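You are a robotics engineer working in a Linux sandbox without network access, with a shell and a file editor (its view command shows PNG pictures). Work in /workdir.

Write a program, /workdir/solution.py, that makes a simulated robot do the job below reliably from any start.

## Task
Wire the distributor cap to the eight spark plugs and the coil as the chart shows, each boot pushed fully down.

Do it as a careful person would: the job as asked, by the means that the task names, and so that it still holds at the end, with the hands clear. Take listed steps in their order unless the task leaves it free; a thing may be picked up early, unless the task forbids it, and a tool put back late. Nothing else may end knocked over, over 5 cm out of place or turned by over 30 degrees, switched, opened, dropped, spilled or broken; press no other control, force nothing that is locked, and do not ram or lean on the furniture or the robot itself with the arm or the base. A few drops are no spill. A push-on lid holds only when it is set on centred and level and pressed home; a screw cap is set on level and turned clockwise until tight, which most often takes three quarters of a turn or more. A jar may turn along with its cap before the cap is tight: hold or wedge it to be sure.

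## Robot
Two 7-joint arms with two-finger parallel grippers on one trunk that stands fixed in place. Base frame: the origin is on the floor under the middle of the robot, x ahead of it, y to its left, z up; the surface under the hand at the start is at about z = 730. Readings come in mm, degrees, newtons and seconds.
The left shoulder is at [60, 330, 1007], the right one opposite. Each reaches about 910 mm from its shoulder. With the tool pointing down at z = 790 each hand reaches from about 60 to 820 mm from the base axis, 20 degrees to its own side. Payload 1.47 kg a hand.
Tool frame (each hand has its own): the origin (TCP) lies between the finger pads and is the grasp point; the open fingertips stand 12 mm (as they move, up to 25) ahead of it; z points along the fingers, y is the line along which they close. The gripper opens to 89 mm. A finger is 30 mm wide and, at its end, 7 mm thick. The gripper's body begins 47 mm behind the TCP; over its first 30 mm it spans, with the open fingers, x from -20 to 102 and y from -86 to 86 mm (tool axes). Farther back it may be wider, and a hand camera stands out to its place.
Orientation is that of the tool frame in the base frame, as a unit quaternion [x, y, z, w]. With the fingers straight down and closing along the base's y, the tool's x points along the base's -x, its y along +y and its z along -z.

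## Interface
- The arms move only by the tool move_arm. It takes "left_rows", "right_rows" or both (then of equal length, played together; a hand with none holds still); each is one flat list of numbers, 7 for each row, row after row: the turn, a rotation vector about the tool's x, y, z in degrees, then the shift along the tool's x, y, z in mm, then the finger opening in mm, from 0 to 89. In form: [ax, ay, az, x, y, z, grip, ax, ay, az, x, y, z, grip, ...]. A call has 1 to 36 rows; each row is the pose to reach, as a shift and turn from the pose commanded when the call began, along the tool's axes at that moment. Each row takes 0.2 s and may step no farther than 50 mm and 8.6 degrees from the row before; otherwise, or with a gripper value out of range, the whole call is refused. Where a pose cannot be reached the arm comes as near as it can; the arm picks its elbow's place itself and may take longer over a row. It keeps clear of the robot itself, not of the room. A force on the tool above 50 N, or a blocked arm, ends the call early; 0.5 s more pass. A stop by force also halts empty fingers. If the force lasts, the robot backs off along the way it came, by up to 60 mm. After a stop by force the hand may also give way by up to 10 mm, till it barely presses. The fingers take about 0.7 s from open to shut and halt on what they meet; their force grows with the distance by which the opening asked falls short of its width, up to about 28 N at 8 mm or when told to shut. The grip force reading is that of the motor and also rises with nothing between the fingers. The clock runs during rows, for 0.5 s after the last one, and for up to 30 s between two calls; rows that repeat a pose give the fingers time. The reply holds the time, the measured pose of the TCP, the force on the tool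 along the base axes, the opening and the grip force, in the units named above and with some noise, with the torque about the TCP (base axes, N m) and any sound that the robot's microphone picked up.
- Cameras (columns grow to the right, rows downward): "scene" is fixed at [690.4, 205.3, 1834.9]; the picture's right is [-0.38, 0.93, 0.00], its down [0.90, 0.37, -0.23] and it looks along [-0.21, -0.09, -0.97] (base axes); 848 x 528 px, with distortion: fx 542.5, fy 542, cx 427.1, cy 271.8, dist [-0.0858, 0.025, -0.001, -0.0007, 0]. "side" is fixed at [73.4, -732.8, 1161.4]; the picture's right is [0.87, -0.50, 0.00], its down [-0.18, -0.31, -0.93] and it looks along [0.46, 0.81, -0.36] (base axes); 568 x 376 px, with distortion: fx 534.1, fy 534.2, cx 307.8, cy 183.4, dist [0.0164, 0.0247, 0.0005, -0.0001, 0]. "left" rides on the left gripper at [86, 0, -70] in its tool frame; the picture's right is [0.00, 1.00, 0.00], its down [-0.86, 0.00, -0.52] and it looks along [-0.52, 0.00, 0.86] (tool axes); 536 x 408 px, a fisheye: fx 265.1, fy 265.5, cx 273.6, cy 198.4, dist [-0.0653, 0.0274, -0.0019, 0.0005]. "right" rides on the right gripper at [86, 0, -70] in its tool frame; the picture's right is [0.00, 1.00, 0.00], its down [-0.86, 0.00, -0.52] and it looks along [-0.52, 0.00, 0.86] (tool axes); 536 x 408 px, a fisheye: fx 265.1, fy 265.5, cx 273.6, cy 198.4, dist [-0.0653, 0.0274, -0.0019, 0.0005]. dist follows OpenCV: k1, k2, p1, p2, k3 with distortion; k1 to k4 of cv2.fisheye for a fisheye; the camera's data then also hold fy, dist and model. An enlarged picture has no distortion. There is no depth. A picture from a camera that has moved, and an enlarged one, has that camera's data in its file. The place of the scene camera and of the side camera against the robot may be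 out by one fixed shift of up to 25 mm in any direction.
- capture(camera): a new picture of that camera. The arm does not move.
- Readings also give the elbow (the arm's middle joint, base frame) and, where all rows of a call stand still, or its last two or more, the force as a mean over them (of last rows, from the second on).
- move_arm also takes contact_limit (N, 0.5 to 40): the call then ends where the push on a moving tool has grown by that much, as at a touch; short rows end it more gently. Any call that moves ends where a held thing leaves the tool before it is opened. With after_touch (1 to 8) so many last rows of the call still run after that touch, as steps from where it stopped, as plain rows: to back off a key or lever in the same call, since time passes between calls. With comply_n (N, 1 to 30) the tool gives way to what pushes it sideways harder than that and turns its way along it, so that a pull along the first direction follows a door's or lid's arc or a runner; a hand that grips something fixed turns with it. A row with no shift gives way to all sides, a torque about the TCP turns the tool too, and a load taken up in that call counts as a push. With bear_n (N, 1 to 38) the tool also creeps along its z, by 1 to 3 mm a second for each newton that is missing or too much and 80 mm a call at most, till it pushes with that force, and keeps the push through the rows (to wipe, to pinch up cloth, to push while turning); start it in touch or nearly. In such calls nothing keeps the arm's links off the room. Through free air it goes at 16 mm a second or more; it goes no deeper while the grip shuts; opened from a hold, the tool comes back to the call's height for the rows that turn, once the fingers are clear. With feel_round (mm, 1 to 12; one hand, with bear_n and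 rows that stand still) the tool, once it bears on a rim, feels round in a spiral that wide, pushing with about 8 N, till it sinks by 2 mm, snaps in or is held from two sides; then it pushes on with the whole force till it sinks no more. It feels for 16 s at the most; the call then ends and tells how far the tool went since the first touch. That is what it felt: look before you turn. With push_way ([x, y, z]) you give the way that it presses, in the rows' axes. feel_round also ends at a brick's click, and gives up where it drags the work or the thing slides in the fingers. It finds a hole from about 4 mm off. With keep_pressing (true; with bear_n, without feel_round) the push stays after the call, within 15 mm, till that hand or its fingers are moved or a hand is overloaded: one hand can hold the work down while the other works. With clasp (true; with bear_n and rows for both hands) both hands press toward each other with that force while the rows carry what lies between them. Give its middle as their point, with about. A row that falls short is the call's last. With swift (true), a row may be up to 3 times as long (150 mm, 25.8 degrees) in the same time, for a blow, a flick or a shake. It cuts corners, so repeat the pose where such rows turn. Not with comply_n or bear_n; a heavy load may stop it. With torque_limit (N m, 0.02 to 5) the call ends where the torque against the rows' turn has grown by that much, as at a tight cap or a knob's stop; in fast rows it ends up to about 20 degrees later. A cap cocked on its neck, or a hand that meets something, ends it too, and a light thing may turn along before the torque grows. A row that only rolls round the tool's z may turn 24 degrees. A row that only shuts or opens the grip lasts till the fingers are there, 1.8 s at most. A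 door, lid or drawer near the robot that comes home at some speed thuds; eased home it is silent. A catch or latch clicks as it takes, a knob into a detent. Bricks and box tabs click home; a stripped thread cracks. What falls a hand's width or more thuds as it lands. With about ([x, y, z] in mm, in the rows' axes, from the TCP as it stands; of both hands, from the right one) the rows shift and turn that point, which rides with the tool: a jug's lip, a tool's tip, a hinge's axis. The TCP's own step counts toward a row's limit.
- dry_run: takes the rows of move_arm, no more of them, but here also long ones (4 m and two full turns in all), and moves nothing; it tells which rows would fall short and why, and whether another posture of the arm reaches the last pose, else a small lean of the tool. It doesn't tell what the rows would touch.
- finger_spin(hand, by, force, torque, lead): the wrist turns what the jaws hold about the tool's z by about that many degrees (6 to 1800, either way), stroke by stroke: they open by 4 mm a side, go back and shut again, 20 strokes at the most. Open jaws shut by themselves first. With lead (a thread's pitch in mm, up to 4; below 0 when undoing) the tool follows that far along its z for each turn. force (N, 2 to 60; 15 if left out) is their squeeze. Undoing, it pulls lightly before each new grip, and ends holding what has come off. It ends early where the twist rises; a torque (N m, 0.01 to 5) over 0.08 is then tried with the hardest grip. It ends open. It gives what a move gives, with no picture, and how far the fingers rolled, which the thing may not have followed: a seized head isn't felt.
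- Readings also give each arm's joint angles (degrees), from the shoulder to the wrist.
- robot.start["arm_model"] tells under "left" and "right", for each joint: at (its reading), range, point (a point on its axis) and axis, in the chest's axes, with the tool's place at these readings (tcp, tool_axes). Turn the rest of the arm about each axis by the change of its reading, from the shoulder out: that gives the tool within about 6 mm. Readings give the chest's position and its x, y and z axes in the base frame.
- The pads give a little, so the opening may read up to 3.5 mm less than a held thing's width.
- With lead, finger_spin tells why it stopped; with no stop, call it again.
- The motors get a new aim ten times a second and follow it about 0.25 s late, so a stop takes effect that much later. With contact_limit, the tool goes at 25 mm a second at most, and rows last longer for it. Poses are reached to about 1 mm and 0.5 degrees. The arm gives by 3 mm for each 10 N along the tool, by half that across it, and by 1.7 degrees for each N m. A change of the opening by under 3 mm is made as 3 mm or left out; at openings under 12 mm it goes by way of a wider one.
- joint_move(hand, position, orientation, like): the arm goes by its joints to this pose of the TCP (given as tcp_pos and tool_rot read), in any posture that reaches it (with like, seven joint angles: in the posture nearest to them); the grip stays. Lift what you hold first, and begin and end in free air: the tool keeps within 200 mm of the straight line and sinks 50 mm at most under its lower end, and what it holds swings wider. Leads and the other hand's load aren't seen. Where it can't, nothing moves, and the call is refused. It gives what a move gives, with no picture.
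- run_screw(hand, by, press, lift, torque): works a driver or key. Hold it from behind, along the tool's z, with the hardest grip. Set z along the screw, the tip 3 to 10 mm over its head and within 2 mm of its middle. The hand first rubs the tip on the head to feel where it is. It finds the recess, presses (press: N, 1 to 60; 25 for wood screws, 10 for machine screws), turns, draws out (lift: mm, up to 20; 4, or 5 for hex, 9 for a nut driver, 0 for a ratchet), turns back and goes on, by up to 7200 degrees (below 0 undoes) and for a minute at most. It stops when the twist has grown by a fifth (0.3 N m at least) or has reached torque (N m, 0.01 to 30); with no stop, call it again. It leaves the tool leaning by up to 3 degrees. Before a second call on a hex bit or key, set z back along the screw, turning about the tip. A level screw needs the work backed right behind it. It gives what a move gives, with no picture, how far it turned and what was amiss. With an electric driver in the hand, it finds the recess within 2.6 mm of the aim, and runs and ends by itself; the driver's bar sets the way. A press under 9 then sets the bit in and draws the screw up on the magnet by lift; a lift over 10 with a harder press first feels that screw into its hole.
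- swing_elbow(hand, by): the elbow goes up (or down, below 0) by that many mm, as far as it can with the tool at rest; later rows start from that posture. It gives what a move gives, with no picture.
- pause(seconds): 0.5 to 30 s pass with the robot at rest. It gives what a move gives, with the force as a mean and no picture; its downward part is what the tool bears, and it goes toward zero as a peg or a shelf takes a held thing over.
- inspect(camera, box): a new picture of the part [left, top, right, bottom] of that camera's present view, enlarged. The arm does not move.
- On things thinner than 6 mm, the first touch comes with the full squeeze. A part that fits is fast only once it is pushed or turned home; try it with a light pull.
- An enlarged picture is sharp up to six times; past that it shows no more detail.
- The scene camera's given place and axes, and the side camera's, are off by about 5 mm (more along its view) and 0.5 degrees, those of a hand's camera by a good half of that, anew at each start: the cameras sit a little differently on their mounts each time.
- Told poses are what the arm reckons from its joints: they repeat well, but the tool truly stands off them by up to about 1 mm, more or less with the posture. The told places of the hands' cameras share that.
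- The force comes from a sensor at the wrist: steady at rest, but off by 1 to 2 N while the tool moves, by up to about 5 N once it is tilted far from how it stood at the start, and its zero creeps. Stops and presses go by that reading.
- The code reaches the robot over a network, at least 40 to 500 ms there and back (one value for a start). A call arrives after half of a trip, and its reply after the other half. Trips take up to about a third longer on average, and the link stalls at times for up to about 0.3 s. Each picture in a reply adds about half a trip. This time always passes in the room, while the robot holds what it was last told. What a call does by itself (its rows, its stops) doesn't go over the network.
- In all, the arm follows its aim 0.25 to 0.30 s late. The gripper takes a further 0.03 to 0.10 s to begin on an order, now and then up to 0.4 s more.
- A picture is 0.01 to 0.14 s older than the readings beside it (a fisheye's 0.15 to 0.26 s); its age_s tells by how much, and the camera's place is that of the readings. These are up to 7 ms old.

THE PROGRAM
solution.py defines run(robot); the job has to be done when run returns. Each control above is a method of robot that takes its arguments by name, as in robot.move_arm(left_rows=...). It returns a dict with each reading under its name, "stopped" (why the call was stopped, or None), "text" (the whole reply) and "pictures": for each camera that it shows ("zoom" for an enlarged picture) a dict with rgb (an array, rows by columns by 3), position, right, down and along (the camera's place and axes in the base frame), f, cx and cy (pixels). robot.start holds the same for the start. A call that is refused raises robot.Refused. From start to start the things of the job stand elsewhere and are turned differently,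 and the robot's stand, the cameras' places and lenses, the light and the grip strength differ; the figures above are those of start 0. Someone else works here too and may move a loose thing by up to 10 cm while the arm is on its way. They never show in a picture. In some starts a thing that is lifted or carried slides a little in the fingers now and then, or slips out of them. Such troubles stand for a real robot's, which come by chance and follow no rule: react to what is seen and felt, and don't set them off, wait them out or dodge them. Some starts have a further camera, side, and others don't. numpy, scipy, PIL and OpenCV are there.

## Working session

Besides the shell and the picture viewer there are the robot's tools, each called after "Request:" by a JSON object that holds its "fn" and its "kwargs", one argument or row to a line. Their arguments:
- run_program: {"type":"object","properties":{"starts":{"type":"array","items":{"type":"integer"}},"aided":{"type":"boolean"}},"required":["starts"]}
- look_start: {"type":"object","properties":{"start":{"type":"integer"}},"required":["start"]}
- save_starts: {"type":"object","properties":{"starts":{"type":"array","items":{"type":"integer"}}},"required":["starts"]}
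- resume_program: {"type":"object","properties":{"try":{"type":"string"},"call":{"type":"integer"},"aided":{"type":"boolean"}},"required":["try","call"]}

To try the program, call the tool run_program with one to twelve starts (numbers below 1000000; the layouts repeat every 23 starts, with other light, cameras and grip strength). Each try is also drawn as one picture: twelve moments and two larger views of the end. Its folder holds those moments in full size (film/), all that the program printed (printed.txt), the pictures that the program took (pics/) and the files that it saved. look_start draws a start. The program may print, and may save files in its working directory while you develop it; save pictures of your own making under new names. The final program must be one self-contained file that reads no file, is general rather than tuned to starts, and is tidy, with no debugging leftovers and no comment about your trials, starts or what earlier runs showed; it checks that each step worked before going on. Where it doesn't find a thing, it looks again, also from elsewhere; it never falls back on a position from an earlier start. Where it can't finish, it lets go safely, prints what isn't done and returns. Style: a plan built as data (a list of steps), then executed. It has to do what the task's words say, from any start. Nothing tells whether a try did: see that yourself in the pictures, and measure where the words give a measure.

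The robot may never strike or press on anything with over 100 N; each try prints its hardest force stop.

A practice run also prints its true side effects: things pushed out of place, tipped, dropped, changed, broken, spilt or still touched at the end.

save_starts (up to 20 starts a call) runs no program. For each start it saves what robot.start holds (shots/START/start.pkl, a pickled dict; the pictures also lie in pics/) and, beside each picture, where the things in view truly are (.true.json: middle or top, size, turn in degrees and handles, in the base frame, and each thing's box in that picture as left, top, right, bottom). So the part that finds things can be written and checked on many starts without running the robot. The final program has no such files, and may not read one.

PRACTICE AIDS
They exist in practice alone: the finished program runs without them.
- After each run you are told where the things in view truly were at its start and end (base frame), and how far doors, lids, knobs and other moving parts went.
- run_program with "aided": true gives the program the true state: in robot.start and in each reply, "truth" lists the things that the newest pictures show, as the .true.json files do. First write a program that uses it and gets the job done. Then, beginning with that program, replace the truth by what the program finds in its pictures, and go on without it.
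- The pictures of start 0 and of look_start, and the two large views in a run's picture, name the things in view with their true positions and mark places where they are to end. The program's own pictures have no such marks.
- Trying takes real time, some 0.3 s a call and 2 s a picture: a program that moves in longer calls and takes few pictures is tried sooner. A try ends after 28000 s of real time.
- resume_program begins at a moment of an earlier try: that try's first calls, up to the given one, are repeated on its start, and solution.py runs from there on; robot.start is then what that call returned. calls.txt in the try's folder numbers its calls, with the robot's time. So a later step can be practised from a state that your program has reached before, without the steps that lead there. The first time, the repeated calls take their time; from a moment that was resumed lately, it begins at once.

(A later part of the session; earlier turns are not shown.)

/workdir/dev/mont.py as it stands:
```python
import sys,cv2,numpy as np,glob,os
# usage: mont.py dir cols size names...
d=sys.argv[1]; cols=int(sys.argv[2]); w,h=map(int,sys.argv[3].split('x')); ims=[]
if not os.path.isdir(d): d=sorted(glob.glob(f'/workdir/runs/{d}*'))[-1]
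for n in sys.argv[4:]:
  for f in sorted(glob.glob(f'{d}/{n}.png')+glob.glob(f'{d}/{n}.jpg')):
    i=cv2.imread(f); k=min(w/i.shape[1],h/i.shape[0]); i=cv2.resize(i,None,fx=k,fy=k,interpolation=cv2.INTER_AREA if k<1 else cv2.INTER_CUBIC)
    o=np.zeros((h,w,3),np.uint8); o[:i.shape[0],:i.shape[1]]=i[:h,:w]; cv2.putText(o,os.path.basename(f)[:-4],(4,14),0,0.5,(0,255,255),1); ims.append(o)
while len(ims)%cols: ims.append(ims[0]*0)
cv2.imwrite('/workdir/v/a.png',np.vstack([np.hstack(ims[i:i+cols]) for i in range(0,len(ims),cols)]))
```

```bash
cd /workdir; for s in 0 5 19; do echo == $s; grep -E "press |TROUBLE|fit |found|REFUSED|END" runs/011_start$s/log.txt | cut -c1-175 | cut -c1-7,20- | head -$([ $s = 0 ] && echo 120 || echo 0); done; ls runs/011_start0 | grep -v pkl | tr '\n' ' '; python3 dev/mont.py runs/011_start0 2 660x500 z_end; cp v/a.png v/b.png;  python3 - <<'E'
import cv2,numpy as np
cv2.imwrite('/workdir/v/a.png',np.hstack([cv2.resize(cv2.imread(f'/workdir/runs/011_start{s}/z_end.jpg'),(660,508)) for s in (0,5,19)]))
E
```

```text
== 0
  70.5    found grey mid [ -56.5 -311.5   11.9] ax [-0.98  0.17  0.08] s 0.91
  70.5    found grey mid [ -71.8 -357.3   10.9] ax [-0.96  0.27  0.03] s 0.91
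  70.5    found grey mid [-124.6 -261.3   12.5] ax [-1.    0.05 -0.01] s 0.90
  70.5    found grey mid [-129.1 -205.5   12.5] ax [-1.    0.01  0.03] s 0.90
  70.5    fit [16, 17] grey mid [ -56.1 -311.    11.4] ax [-0.99  0.15 -0.01] s 0.91 moved [ 0.3  0.2 -2.9] 5.2
  70.5    fit [16, 17] grey mid [ -71.8 -356.3   11. ] ax [-0.97  0.26  0.02] s 0.90 moved [ 0.1  0.8 -0.2] 0.6
  70.5    fit [16, 17] grey mid [-124.5 -260.6   11.8] ax [-1.    0.05 -0.04] s 0.86 moved [ 0.2  0.7 -1.4] 1.7
  70.5    fit [16, 17] grey mid [-128.8 -204.9   12. ] ax [-1.    0.02 -0.03] s 0.86 moved [ 0.3  0.9 -2. ] 3.5
  75.7    found grey mid [-129.4 -261.8    9.5] ax [-1.    0.04  0.07] s 0.91
  75.7    found grey mid [-123.7 -264.     3.1] ax [-0.93 -0.03 -0.36] s 0.63
  75.7    found grey mid [-120.7 -254.7   -7.1] ax [-0.77  0.23 -0.59] s 0.42
  75.7    fit [18, 19] grey mid [-124.5 -260.9    9.4] ax [-1.    0.05 -0.02] s 0.89 moved [ 4.9  1.1 -2.4] 5.1
 103.1    found black mid [   7.  -104.5  245.5] ax [-0.02  0.04 -1.  ] s 0.66
 103.1    fit [23, 24, 25] black mid [   8.9 -103.6  243.3] ax [ 0.06 -0.04 -1.  ] s 0.40 moved [ 3.3 -0.6 -2.2] 6.3
 107.7    fit [26, 27] black mid [   8.4 -105.1  243. ] ax [ 0.02 -0.03 -1.  ] s 0.80 moved [-1.2 -1.3 -0.3] 2.2
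 120.8     press tower 6 aim 98.0 [ 0.59  0.77 98.03] [0.31 0.15 0.05] 22.8 
 121.6     press tower 6 aim 95.0 [ 0.72  0.74 94.4 ] [ 0.11 -0.25  0.05] 22.8 
 122.5     press tower 6 aim 92.0 [ 0.79  0.68 91.93] [-0.09 -0.25  0.05] 22.8 
 123.4     press tower 6 aim 89.0 [ 0.54 -0.54 90.93] [-0.59 -1.35  2.55] 22.8 
 124.3     press tower 6 aim 86.0 [ 0.74 -0.43 89.53] [-2.59 -0.45  6.25] 22.8 
 125.1     press tower 6 aim 83.0 [ 0.59 -0.37 88.98] [-4.69  1.25 12.05] 22.8 
 126.0     press tower 6 aim 80.0 [ 0.82 -0.43 87.55] [-5.89  2.35 15.95] 22.8 
 126.8     press tower 6 aim 77.0 [ 1.32 -0.42 87.12] [-5.99  3.55 19.35] 22.8 
 127.7     press tower 6 aim 74.0 [ 1.83  0.19 86.11] [-6.99  4.45 23.95] 22.8 
 128.7     press tower 6 aim 71.0 [ 1.99  0.18 84.07] [-7.59  3.75 24.25] 22.8 
 129.5     press tower 6 aim 68.0 [ 2.04  0.17 83.79] [-10.99   6.35  30.95] 22.8 heard: snap
 130.4     press tower 6 aim 65.0 [ 2.06 -0.02 83.18] [-12.79   7.75  35.15] 22.8 
 138.6     press plug 6 aim 95.0 [ 0.13  0.61 94.44] [ 0.03 -0.62  0.05] 18.9 
 139.4     press plug 6 aim 92.0 [ 0.45  0.21 91.64] [ 0.33 -0.42 -0.15] 18.9 
 140.3     press plug 6 aim 89.0 [ 0.43  0.41 88.54] [ 0.23 -0.42 -0.05] 18.9 
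 141.2     press plug 6 aim 86.0 [ 0.34  0.21 85.54] [ 0.33 -0.82  0.25] 18.9 
 142.0     press plug 6 aim 83.0 [ 0.13  1.14 82.96] [ 0.03 -0.92  2.15] 18.9 
 142.9     press plug 6 aim 80.0 [ 0.2   1.   82.89] [-0.57 -1.92  7.45] 18.9 
 143.8     press plug 6 aim 77.0 [ 0.18  0.85 82.67] [-0.87 -3.62 13.65] 18.9 
 144.6     press plug 6 aim 74.0 [-0.09  0.58 82.65] [-1.37 -4.92 19.95] 18.9 
 145.5     press plug 6 aim 71.0 [ 0.01  0.07 73.08] [ 0.43 -2.92  6.05] 18.9 
 146.3     press plug 6 aim 68.0 [ 0.13  0.01 71.45] [-0.57 -3.82  8.95] 18.9 
 147.2     press plug 6 aim 65.0 [-0.01  0.17 70.69] [-0.77 -5.22 13.55] 18.9 
 148.1     press plug 6 aim 62.0 [ 0.3   0.28 69.65] [-1.27 -6.62 18.55] 18.9 
 148.9     press plug 6 aim 59.0 [ 0.32  0.22 68.72] [-1.57 -7.52 22.55] 18.9 
 149.8     press plug 6 aim 56.0 [ 0.21 -0.02 63.45] [-0.67 -5.12 16.95] 18.9 heard: snap
 150.6     press plug 6 aim 53.0 [ 0.21  0.11 62.57] [-1.47 -6.82 21.75] 18.9 
 151.5     press plug 6 aim 50.0 [ 0.23  0.22 62.68] [-1.87 -8.32 28.35] 18.9 
 152.3     press plug 6 aim 47.0 [ 0.3   0.3  62.58] [-2.17 -9.72 33.85] 18.9 
 173.3    found grey mid [-116.5  312.    10.5] ax [-1.    0.02 -0.04] s 0.86
 173.3    found grey mid [-89.2 383.9  10. ] ax [-0.99 -0.14 -0.  ] s 0.86
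 173.3    found grey mid [-11.4 237.2   9.1] ax [-0.96 -0.28  0.  ] s 0.83
 173.3    found grey mid [ -1.6 245.8  28.9] ax [-0.64 -0.01  0.77] s 0.39
 173.3    fit [42, 43] grey mid [-116.1  312.8   10.1] ax [-1.    0.01 -0.02] s 0.89 moved [0.4 0.8 0.4] 1.7
 173.3    fit [42, 43] grey mid [-87.9 385.1   9.8] ax [-0.99 -0.14 -0.  ] s 0.90 moved [ 1.4  1.1 -0.2] 0.2
 173.3    fit [42, 43] grey mid [-11.1 238.4   9.5] ax [-0.96 -0.29 -0.02] s 0.90 moved [ 0.4  0.8 -0.4] 1.7
 173.3    fit [42, 43] grey mid [-11.6 238.3  10. ] ax [-0.96 -0.27  0.07] s 0.76 moved [-18.7 -14.1 -37.1] 48.2
 179.2    found grey mid [-90.4 382.1  11.3] ax [-0.99 -0.12  0.04] s 0.86
 179.2    found grey mid [-89.9 389.2  -5.9] ax [-0.89  0.08 -0.45] s 0.38
 179.2    found grey mid [-85.6 376.2 -10.2] ax [-0.74 -0.35 -0.58] s 0.37
 179.2    fit [44, 45] grey mid [-87.6 384.5  10.2] ax [-0.99 -0.14 -0.01] s 0.89 moved [ 2.9  1.8 -2.3] 2.9
 201.8    found black mid [ 10.4   4.  242.1] ax [ 0.04 -0.03 -1.  ] s 0.73
 201.8    found black mid [ 27.2  11.5 242.9] ax [ 0.66  0.25 -0.71] s 0.45
 201.8    fit [49, 50, 51] black mid [  7.5   3.6 245.4] ax [ 0.1   0.05 -0.99] s 0.42 moved [-1.7  1.1  3.4] 5.9
 206.8    fit [52, 53] black mid [ 10.9   4.7 240.8] ax [ 0.01  0.03 -1.  ] s 0.86 moved [ 1.7  0.6 -4.7] 5.4
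 219.8     press tower 3 aim 98.0 [-0.67  0.11 98.07] [-0.32 -0.33  0.57] 22.8 
 220.7     press tower 3 aim 95.0 [-0.37 -0.19 94.47] [-0.22 -0.33  0.07] 22.8 
 221.6     press tower 3 aim 92.0 [-0.56  0.08 92.16] [-0.22 -0.23  0.27] 22.8 
 222.4     press tower 3 aim 89.0 [ 0.36  0.29 90.74] [ 0.58 -0.93  3.47] 22.8 
 223.3     press tower 3 aim 86.0 [ 0.75  0.34 90.37] [ 0.28 -1.13  6.27] 22.8 
 224.2     press tower 3 aim 83.0 [ 1.83  0.13 87.99] [ 1.88 -0.53  6.97] 22.8 
 225.0     press tower 3 aim 80.0 [ 1.98  0.31 87.22] [-0.12 -2.63 12.47] 22.8 
 225.9     press tower 3 aim 77.0 [ 1.94  0.11 85.87] [-0.72 -3.33 14.77] 22.8 
 226.7     press tower 3 aim 74.0 [ 2.    0.29 85.6 ] [-2.12 -5.33 19.17] 22.8 
 227.6     press tower 3 aim 71.0 [ 2.16  0.29 80.86] [-1.52 -4.63 16.47] 22.8 heard: snap
 228.5     press tower 3 aim 68.0 [ 2.14  0.21 80.87] [-3.62 -6.63 21.67] 22.8 
 229.4     press tower 3 aim 65.0 [ 2.28  0.23 80.5 ] [-5.02 -8.13 26.37] 22.8 
 237.9     press plug 3 aim 95.0 [ 0.97 -0.03 94.84] [ 0.23 -0.15 -0.12] 18.9 
 238.7     press plug 3 aim 92.0 [ 0.63 -0.07 92.76] [-0.77  0.95  3.68] 18.9 
 239.6     press plug 3 aim 89.0 [ 0.31  0.02 88.56] [-0.17 -0.15 -0.22] 18.9 
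 240.4     press plug 3 aim 86.0 [ 0.72  0.03 86.16] [-0.17 -0.15  0.08] 18.9 
 241.3     press plug 3 aim 83.0 [ 0.22  0.11 84.82] [-1.67  1.15  5.18] 18.9 
 242.2     press plug 3 aim 80.0 [-0.24  0.2  84.38] [-2.57  2.75 14.48] 18.9 
 243.1     press plug 3 aim 77.0 [-0.38 -0.27 84.08] [-4.17  4.95 21.28] 18.9 
 243.9     press plug 3 aim 74.0 [-0.75 -2.22 82.22] [-4.47  1.45 24.88] 18.9 
 244.8     press plug 3 aim 71.0 [-1.08 -3.3  81.13] [-5.87  1.85 29.88] 19.2 
 245.7     press plug 3 aim 68.0 [-1.19 -1.87 75.94] [-4.97  2.25 21.98] 18.9 
 246.5     press plug 3 aim 65.0 [-1.39 -1.93 74.84] [-6.57  5.25 29.08] 18.9 
 247.4     press plug 3 aim 62.0 [-1.36 -1.84 73.83] [-6.57  6.25 33.78] 18.9 
 262.6  END
== 5
== 19
calls.txt f017_find.jpg f017_fit.jpg f019_find.jpg f019_fit.jpg f025_find.jpg f025_fit.jpg f027_fit.jpg f043_find.jpg f043_fit.jpg f045_find.jpg f045_fit.jpg f051_find.jpg f051_fit.jpg f053_fit.jpg film film.png log.txt pics printed.txt s_tower3.jpg s_tower6.jpg solution.py v001_view.jpg v002_view.jpg v003_calibrate.jpg v004_view.jpg v005_view.jpg v006_view.jpg v007_view.jpg v008_view.jpg v009_view.jpg v010_calibrate.jpg v011_view.jpg v012_view.jpg v013_view.jpg v014_view.jpg v015_view.jpg v016_view.jpg v017_view.jpg v018_view.jpg v019_view.jpg v020_take.jpg v021_take.jpg v022_take.jpg v023_view.jpg v024_view.jpg v025_catch.jpg v026_view.jpg v027_view.jpg v028_catch.jpg v029_catch.jpg v030_measure_held.jpg v031_measure_held.jpg v032_measure_held.jpg v033_measure_held.jpg v034_measure_held.jpg v035_measure_held.jpg v036_measure_held.jpg v037_measure_held.jpg v038_wire.jpg v039_wire.jpg v040_wire.jpg v041_wire.jpg v042_view.jpg v043_view.jpg v044_view.jpg v045_view.jpg v046_take.jpg v047_take.jpg v048_take.jpg v049_view.jpg v050_view.jpg v051_catch.jpg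 v052_view.jpg v053_view.jpg v054_catch.jpg v055_catch.jpg v056_measure_held.jpg v057_measure_held.jpg v058_measure_held.jpg v059_measure_held.jpg v060_measure_held.jpg v061_measure_held.jpg v062_measure_held.jpg v063_measure_held.jpg v064_wire.jpg v065_wire.jpg v066_wire.jpg v067_wire.jpg z_end.jpg 
```

View /workdir/v/a.png

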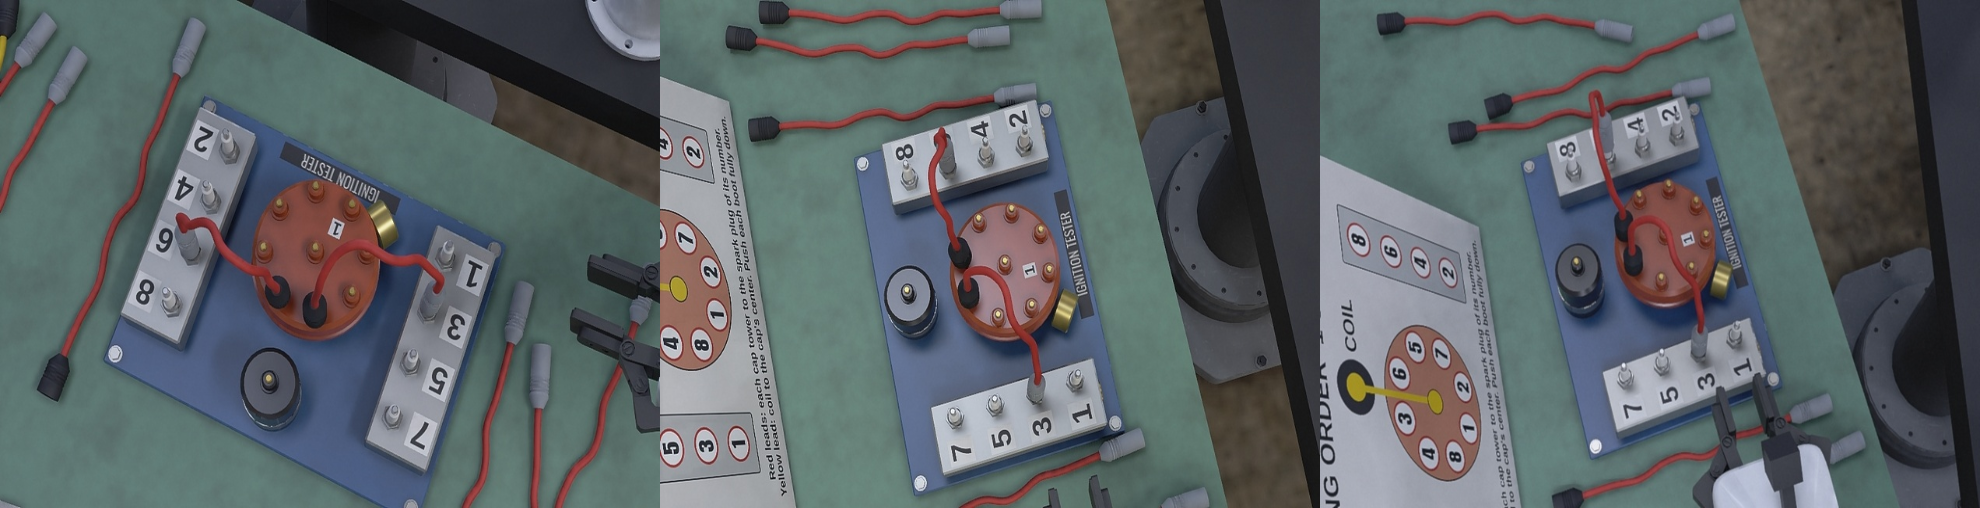

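```bash
cd /workdir && ls && wc -l src/* dev/*
```

```text
build.sh
dev
pics
runs
shots
solution.py
src
start0
v
   88 src/p1_geometry.py
   91 src/p2_camera.py
  205 src/p3_boots.py
  141 src/p4_bench.py
  311 src/p5_arms.py
  313 src/p6_job.py
   82 dev/base.py
    5 dev/cal008.pkl
    9 dev/cal008b.pkl
   23 dev/e1.py
   25 dev/e2.py
   24 dev/e3.py
   15 dev/e4.py
   30 dev/e5.py
   24 dev/e6.py
    0 dev/he004.pkl
   25 dev/kin.py
   20 dev/lib.py
    1 dev/m.sh
   83 dev/mock.py
   10 dev/mont.py
   17 dev/t1.py
   13 dev/t10.py
   13 dev/t11.py
   13 dev/t2.py
   25 dev/t3.py
   14 dev/t4.py
   17 dev/t5.py
   15 dev/t6.py
   24 dev/t7.py
   29 dev/t8.py
    8 dev/t9.py
   81 dev/wrap.py
    1 dev/x1.py
 1795 total
```

```bash
cd /workdir && cat src/p1_geometry.py src/p2_camera.py src/p3_boots.py
```

```text
"""Wires a V8 distributor cap to its eight spark plugs and the coil, with two arms."""
from dataclasses import dataclass
from functools import cached_property
from itertools import product

import cv2
import numpy as np
from scipy.optimize import least_squares
from scipy.spatial.distance import cdist
from scipy.spatial.transform import Rotation

# ---------------------------------------------------------------- geometry (mm, degrees)

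UP = np.array([0.0, 0.0, 1.0])
FINGERS_DOWN = np.diag([-1.0, 1.0, -1.0])


class Trouble(Exception):
    """A step did not work; the message says what was seen or felt."""


def vec(*values):
    return np.array(values, float)


def unit(v):
    return v / np.maximum(np.linalg.norm(v, axis=-1, keepdims=True), 1e-9)


def length(v):
    return np.linalg.norm(v, axis=-1)


def square_to(v, axis):
    """The unit part of v that is square to axis."""
    return unit(v - axis * np.sum(v * axis, axis=-1, keepdims=True))


def angle_between(a, b):
    return float(np.degrees(np.arccos(np.clip(unit(a) @ unit(b), -1, 1))))


def turn(axis, degrees):
    return Rotation.from_rotvec(np.asarray(axis, float) * degrees, degrees=True).as_matrix()


def turn_vector(matrix):
    return Rotation.from_matrix(matrix).as_rotvec(degrees=True)


def heading(degrees):
    return vec(np.cos(np.radians(degrees)), np.sin(np.radians(degrees)), 0)


def attitude(yaw, tilt):
    """Fingers down, tipped away from the camera's side by tilt; at yaw 0 the camera is on the robot's side."""
    return turn(UP, yaw) @ turn((0, 1, 0), -tilt) @ FINGERS_DOWN


@dataclass
class Pose:
    p: np.ndarray
    R: np.ndarray

    def out(self, local):
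        return np.asarray(local, float) @ self.R.T + self.p

    def into(self, points):
        return (np.asarray(points, float) - self.p) @ self.R

    def then(self, other):
        return Pose(self.out(other.p), self.R @ other.R)

    def inverse(self):
        return Pose(-self.p @ self.R, self.R.T)

    def moved(self, shift):
        return Pose(self.p + shift, self.R)

    def backed(self, distance):
        return self.moved(-distance * self.R[:, 2])

    def toward(self, other, share):
        return Pose(self.p + share * (other.p - self.p), self.R @ turn(turn_vector(self.R.T @ other.R), share))

    def gap(self, other):
        return float(length(other.p - self.p)), float(length(turn_vector(self.R.T @ other.R)))


# ---------------------------------------------------------------- pictures

TABLE_TINT = vec(0.80, 1.0, 0.90)


class View:
    """One picture with its camera; the camera's axes are right, down and along."""

    def __init__(self, picture):
        self.rgb = np.asarray(picture["rgb"], np.float32)
        axes = np.array([picture["right"], picture["down"], picture["along"]], float).T
        self.pose = Pose(vec(*picture["position"]), Rotation.from_matrix(axes).as_matrix())
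        self.focal = vec(picture["f"], picture.get("fy", picture["f"]))
        self.centre = vec(picture["cx"], picture["cy"])
        self.fisheye = picture["dist"] if picture.get("model") == "fisheye" else None
        self.size = vec(*self.rgb.shape[1::-1])
        self.hidden = np.zeros(self.rgb.shape[:2], np.float32)

    @cached_property
    def layers(self):
        return colour_layers(self)

    def pixels(self, points, pose=None):
        local = (pose or self.pose).into(points)
        if self.fisheye is None:
            return local[..., :2] / np.maximum(local[..., 2:], 1e-3) * self.focal + self.centre
        t = np.arctan2(length(local[..., :2]), local[..., 2])[..., None]
        bent = t * (1 + sum(k * t ** (2 * i + 2) for i, k in enumerate(self.fisheye)))
        return unit(local[..., :2]) * bent * self.focal + self.centre

    def rays(self, pixels):
        flat = (np.asarray(pixels, float) - self.centre) / self.focal
        return unit(np.concatenate([flat, np.ones_like(flat[..., :1])], -1) @ self.pose.R.T)

    def scale(self, point):
        """Pixels for each mm at that point."""
        return self.focal[0] / max(self.pose.into(point)[2], 1.0)

    def shows(self, points):
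        at = self.pixels(points)
        return np.all((at >= 0) & (at <= self.size - 1), axis=-1)

    def hide(self, points):
        """Marks what the hull of these points covers as hidden."""
        ahead = points[self.pose.into(points)[:, 2] > 5]
        if len(ahead) > 2:
            cv2.fillConvexPoly(self.hidden, cv2.convexHull(np.clip(self.pixels(ahead), -3e4, 3e4).astype(np.int32)), 1.0)

    def at(self, layer, points, outside=0.0):
        return sample(layer, self.pixels(points), outside)

    def logs(self, blur=1.0):
        """The logarithms of red, green and blue."""
        return np.log(cv2.GaussianBlur(self.rgb, (0, 0), blur) + 6).transpose(2, 0, 1)


def sample(layer, pixels, outside=0.0):
    flat = np.clip(pixels.reshape(-1, 2), -9, 9999).astype(np.float32)
    padded = np.resize(flat, (-(-len(flat) // 1024), 1024, 2))
    values = cv2.remap(layer, padded, None, cv2.INTER_LINEAR, borderValue=[outside] * 4)
    return values.reshape(-1, *layer.shape[2:])[:len(flat)].reshape(pixels.shape[:-1] + layer.shape[2:])


def above(values, limit, softness):
    return (0.5 + 0.5 * np.tanh((values - limit) / softness)).astype(np.float32)


def grid(*axes):
    return np.stack(np.meshgrid(*axes, indexing="ij"), -1)


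def table_gains(view):
    """Gains that bring the green table to a standard colour, or None if it is not in the picture."""
    r, g, b = view.logs()
    green = (g - r > 0.1) & (g - b > -0.03) & (g - r < 0.45)
    if green.mean() < 0.03:
        return None
    return (130 * TABLE_TINT / np.median(view.rgb[green], axis=0)).astype(np.float32)


def brass_spots(view, scale):
    """Pixel middles of the brass terminals."""
    r, g, b = cv2.GaussianBlur(view.rgb, (0, 0), 1).transpose(2, 0, 1) + 3
    mask = (((g - b) / (r + g + b) > 0.07) & (g > 0.64 * r) & (r > 0.98 * g)).astype(np.uint8)
    mask = cv2.morphologyEx(mask, cv2.MORPH_OPEN, np.ones((3, 3)))
    mask = cv2.morphologyEx(mask, cv2.MORPH_CLOSE, np.ones((5, 5)))
    outlines = cv2.findContours(mask, cv2.RETR_EXTERNAL, cv2.CHAIN_APPROX_NONE)[0]
    blobs = [cv2.moments(cv2.convexHull(outline)) for outline in outlines]
    spots = [(m["m10"] / m["m00"], m["m01"] / m["m00"]) for m in blobs if 15 < m["m00"] / scale ** 2 < 90]
    return np.array(spots).reshape(-1, 2)

# ---------------------------------------------------------------- finding boots in pictures


@dataclass(frozen=True)
class Kind:
    """A rubber boot: a barrel from the mouth on, then a cone to the neck, where the cable leaves."""
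    colour: str
    radius: float
    barrel: float
    length: float

    def rings(self):
        """Points on its outline, with the mouth at the origin and opening along z."""
        profile = [(0, self.radius), (self.barrel, self.radius), (self.length, 5.5)]
        return np.array([r * heading(a) - s * UP for s, r in profile for a in range(0, 360, 10)])


GREY = Kind("grey", 9.5, 42.0, 52.0)
BLACK = Kind("black", 11.5, 26.0, 36.0)


@dataclass
class Boot:
    """The axis points out of the mouth."""
    kind: Kind
    mouth: np.ndarray
    axis: np.ndarray
    score: float = 0.0

    def point(self, from_mouth):
        return self.mouth - np.multiply.outer(from_mouth, self.axis)

    @property
    def middle(self):
        return self.point(self.kind.length / 2)

    def frame(self):
        across = unit(np.cross(self.axis, np.eye(3)[np.argmin(abs(self.axis))]))
        return Pose(self.mouth, np.column_stack([across, np.cross(self.axis, across), self.axis]))

    def into(self, pose):
        return Boot(self.kind, pose.into(self.mouth), self.axis @ pose.R, self.score)

    def out(self, pose):
        return Boot(self.kind, pose.out(self.mouth), pose.R @ self.axis, self.score)


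def colour_layers(view):
    """For each colour, how well each pixel fits it, from 0 to 1."""
    r, g, b = view.logs()
    magenta, blue, light = r + b - 2 * g, b - r, g - np.log(136)
    rubber = above(magenta, -0.11, 0.06) * above(-magenta, -0.38, 0.08) * above(-blue, -0.45, 0.08)
    layers = {
        "grey": rubber * above(blue, 0.03, 0.05) * above(light, -0.7, 0.12) * above(-light, -0.4, 0.1),
        "black": rubber * above(blue, -0.05, 0.08) * above(-light, 0.55, 0.12),
        "red": above(r - g, 0.35, 0.1) * above(magenta, 0.3, 0.1),
        "yellow": above(g - b, 0.45, 0.1) * above(r - g, -0.02, 0.05) * above(g - r, -0.3, 0.05),
    }
    return {colour: layer + view.hidden * (0.3 - layer) for colour, layer in layers.items()}


def directions(count):
    """Directions spread evenly over the sphere."""
    z = 1 - (2 * np.arange(count) + 1) / count
    around = np.arange(count) * np.pi * (3 - 5 ** 0.5)
    return np.column_stack([np.sqrt(1 - z * z) * np.cos(around), np.sqrt(1 - z * z) * np.sin(around), z])


def boot_scores(views, kind, cable, mouths, axes):
    """How much each guess looks like a boot with its cable; 1 at best."""
    r, size = kind.radius, kind.length
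    inner = grid(np.linspace(0.08, 0.8, 5) * size, vec(-0.7, 0, 0.7) * r).reshape(-1, 2)
    outer = grid(np.linspace(0.1, 0.8, 4) * size, vec(-r - 2.5, r + 2.5)).reshape(-1, 2)
    stub = grid(size + vec(3, 7, 12), vec(0)).reshape(-1, 2)
    total = 0
    for view in views:
        sight = unit(mouths - view.pose.p)
        across = unit(np.cross(axes, sight))
        ahead = square_to(axes, sight) * (2.5 + r * abs(np.sum(axes * sight, -1, keepdims=True)))

        def mean(colour, places, origins=mouths):
            points = origins[:, None] - places[:, :1] * axes[:, None] + places[:, 1:] * across[:, None]
            return view.at(view.layers[colour], points, 0.3).mean(1)

        front = mean(kind.colour, grid(vec(0), vec(-0.4, 0, 0.4) * r).reshape(-1, 2), mouths + ahead)
        total = total + mean(kind.colour, inner) - 0.4 * mean(kind.colour, outer) - 0.2 * front + 0.5 * (mean(cable, stub) - 1)
    return total / len(views)


def find_boots(views, kind, cable, places, axes=None, most=8):
    """The boots whose necks lie at or near the given places, best first."""
    axes = directions(300) if axes is None else axes
    middle = places.mean(0)
    near = []
    for view in views:
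        blur = 3.5 * view.scale(middle)
        rubber, wire = (cv2.GaussianBlur(view.layers[colour], (0, 0), blur) for colour in (kind.colour, cable))
        near.append(view.at(np.minimum(np.minimum(rubber, wire) / 0.25, 1), places, 0.4))
    near = np.mean(near, 0)
    necks = places[[i for i in np.argsort(-near)[:700] if near[i] > 0.45]]
    if not len(necks):
        return []
    necks, axes = np.repeat(necks, len(axes), 0), np.tile(axes, (len(necks), 1))
    probes = [(cable, -8), (kind.colour, 0.4 * kind.length), (kind.colour, 0.85 * kind.length)]
    rough = sum(view.at(view.layers[colour], necks + s * axes, 0.3) for view in views for colour, s in probes)
    keep = np.argsort(-rough)[:12000]
    mouths, axes = necks[keep] + kind.length * axes[keep], axes[keep]
    scores = boot_scores(views, kind, cable, mouths, axes)
    middles = mouths - kind.length / 2 * axes
    boots = []
    for _ in range(most):
        best = np.argmax(scores)
        if scores[best] < 0.1:
            break
        boot = climb(views, cable, Boot(kind, mouths[best], axes[best]))
        scores[(length(middles - middles[best]) < 15) | (length(middles - boot.middle) < 15)] = -1
        boots.append(boot)
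    found = []
    for boot in sorted(boots, key=lambda b: -b.score):
        if boot.score > 0.35 and not any(same_in_a_view(views, boot, other) for other in found):
            found.append(boot)
    return found


def same_in_a_view(views, one, other):
    """Whether both claim the same patch of some picture."""
    return any(length(v.pixels(one.middle) - v.pixels(other.middle)) < 9 * v.scale(one.middle)
               and length(v.pixels(one.mouth) - v.pixels(other.mouth)) < 15 * v.scale(one.middle) for v in views)


def climb(views, cable, boot):
    """The best-looking boot near a guess."""
    random = np.random.default_rng(0)
    middle, axis, half = boot.middle, boot.axis, boot.kind.length / 2
    for spread in (3, 2.2, 1.5, 1, 0.7):
        noise = random.normal(size=(2, 200, 3)) * spread
        noise[:, 0] = 0
        middles, axes = middle + noise[0], unit(axis + noise[1] / half)
        scores = boot_scores(views, boot.kind, cable, middles + half * axes, axes)
        best = np.argmax(scores)
        middle, axis = middles[best], axes[best]
    return Boot(boot.kind, middle + half * axis, axis, float(scores[best]))


def outline(view, boot):
    """Points of the boot that lie on its outline in a view, and the outline's outward normals in pixels."""
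    points = boot.frame().out(boot.kind.rings())
    pixels = view.pixels(points)
    hull = cv2.convexHull(pixels.astype(np.float32), returnPoints=False).ravel()
    hull = np.append(hull, hull[0])
    steps = np.diff(pixels[hull], axis=0)
    run = np.append(0, np.cumsum(length(steps)))
    marks = (np.arange(70) + 0.5) / 70 * run[-1]
    normals = unit(steps[np.searchsorted(run, marks) - 1] @ [[0, -1], [1, 0]])
    on_outline = np.column_stack([np.interp(marks, run, points[hull, i]) for i in range(3)])
    outward = np.sum(normals * (view.pixels(on_outline) - pixels.mean(0)), 1, keepdims=True)
    return on_outline, normals * np.sign(outward)


def edges_seen(view, boot, reach):
    """Where the boot's outline shows: its points, their normals, the pixels of the edge, and weights."""
    points, normals = outline(view, boot)
    scale = view.scale(boot.middle)
    offsets = np.arange(-reach - 1.5, reach + 1.51, 0.125)
    pixels = view.pixels(points)
    rubber = np.where(view.hidden > 0, np.nan, view.layers[boot.kind.colour]).astype(np.float32)
    profiles = sample(rubber, pixels[:, None] + normals[:, None] * offsets[:, None] * scale, np.nan)
    ramp = np.sin(np.linspace(0, 2 * np.pi, 25))
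    falls = np.nan_to_num(np.lib.stride_tricks.sliding_window_view(profiles, 25, axis=1) @ ramp / ramp[:12].sum())
    offsets = offsets[12:-12]
    best = np.argmax(falls * (1 - 0.3 * (offsets / reach) ** 2), 1)
    found = pixels + normals * offsets[best, None] * scale
    strength = falls[np.arange(len(best)), best]
    clear = (strength > 0.3) & (abs(offsets[best]) < reach - 0.1)
    return points, normals / scale, found, np.where(clear, strength, 0)


def fit_boot(views, guess, loose=(4.0, 12.0), reaches=(4, 3, 2, 1.5)):
    """Fits the outline to the edges. loose is how far (mm, degrees) the guess may be out.

    The score of the result is the share of the outline that lies on an edge.
    """
    frame = Pose(guess.middle, guess.frame().R)
    half = guess.kind.length / 2

    def placed(x):
        return Pose(frame.p + x[:3], frame.R @ turn((x[3], x[4], 0), 1))

    x = np.zeros(5)
    for reach in reaches:
        pose = placed(x)
        boot = Boot(guess.kind, pose.out(half * UP), pose.R[:, 2])
        edges = [(view, *edges_seen(view, boot, reach)) for view in views]

        def misses(x):
            now = placed(x)
            return np.concatenate([np.sum((view.pixels(now.out(pose.into(points))) - found) * normals, 1) * weights
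                                   for view, points, normals, found, weights in edges])

        x = least_squares(lambda x: np.concatenate([misses(x) / 0.5, x[:3] / loose[0], x[3:] / loose[1]]),
                          x, loss="cauchy", max_nfev=15).x
    weights = np.concatenate([edge[-1] for edge in edges])
    pose = placed(x)
    return Boot(guess.kind, pose.out(half * UP), pose.R[:, 2], float(np.mean(abs(misses(x)) < 0.8 * weights)))
```

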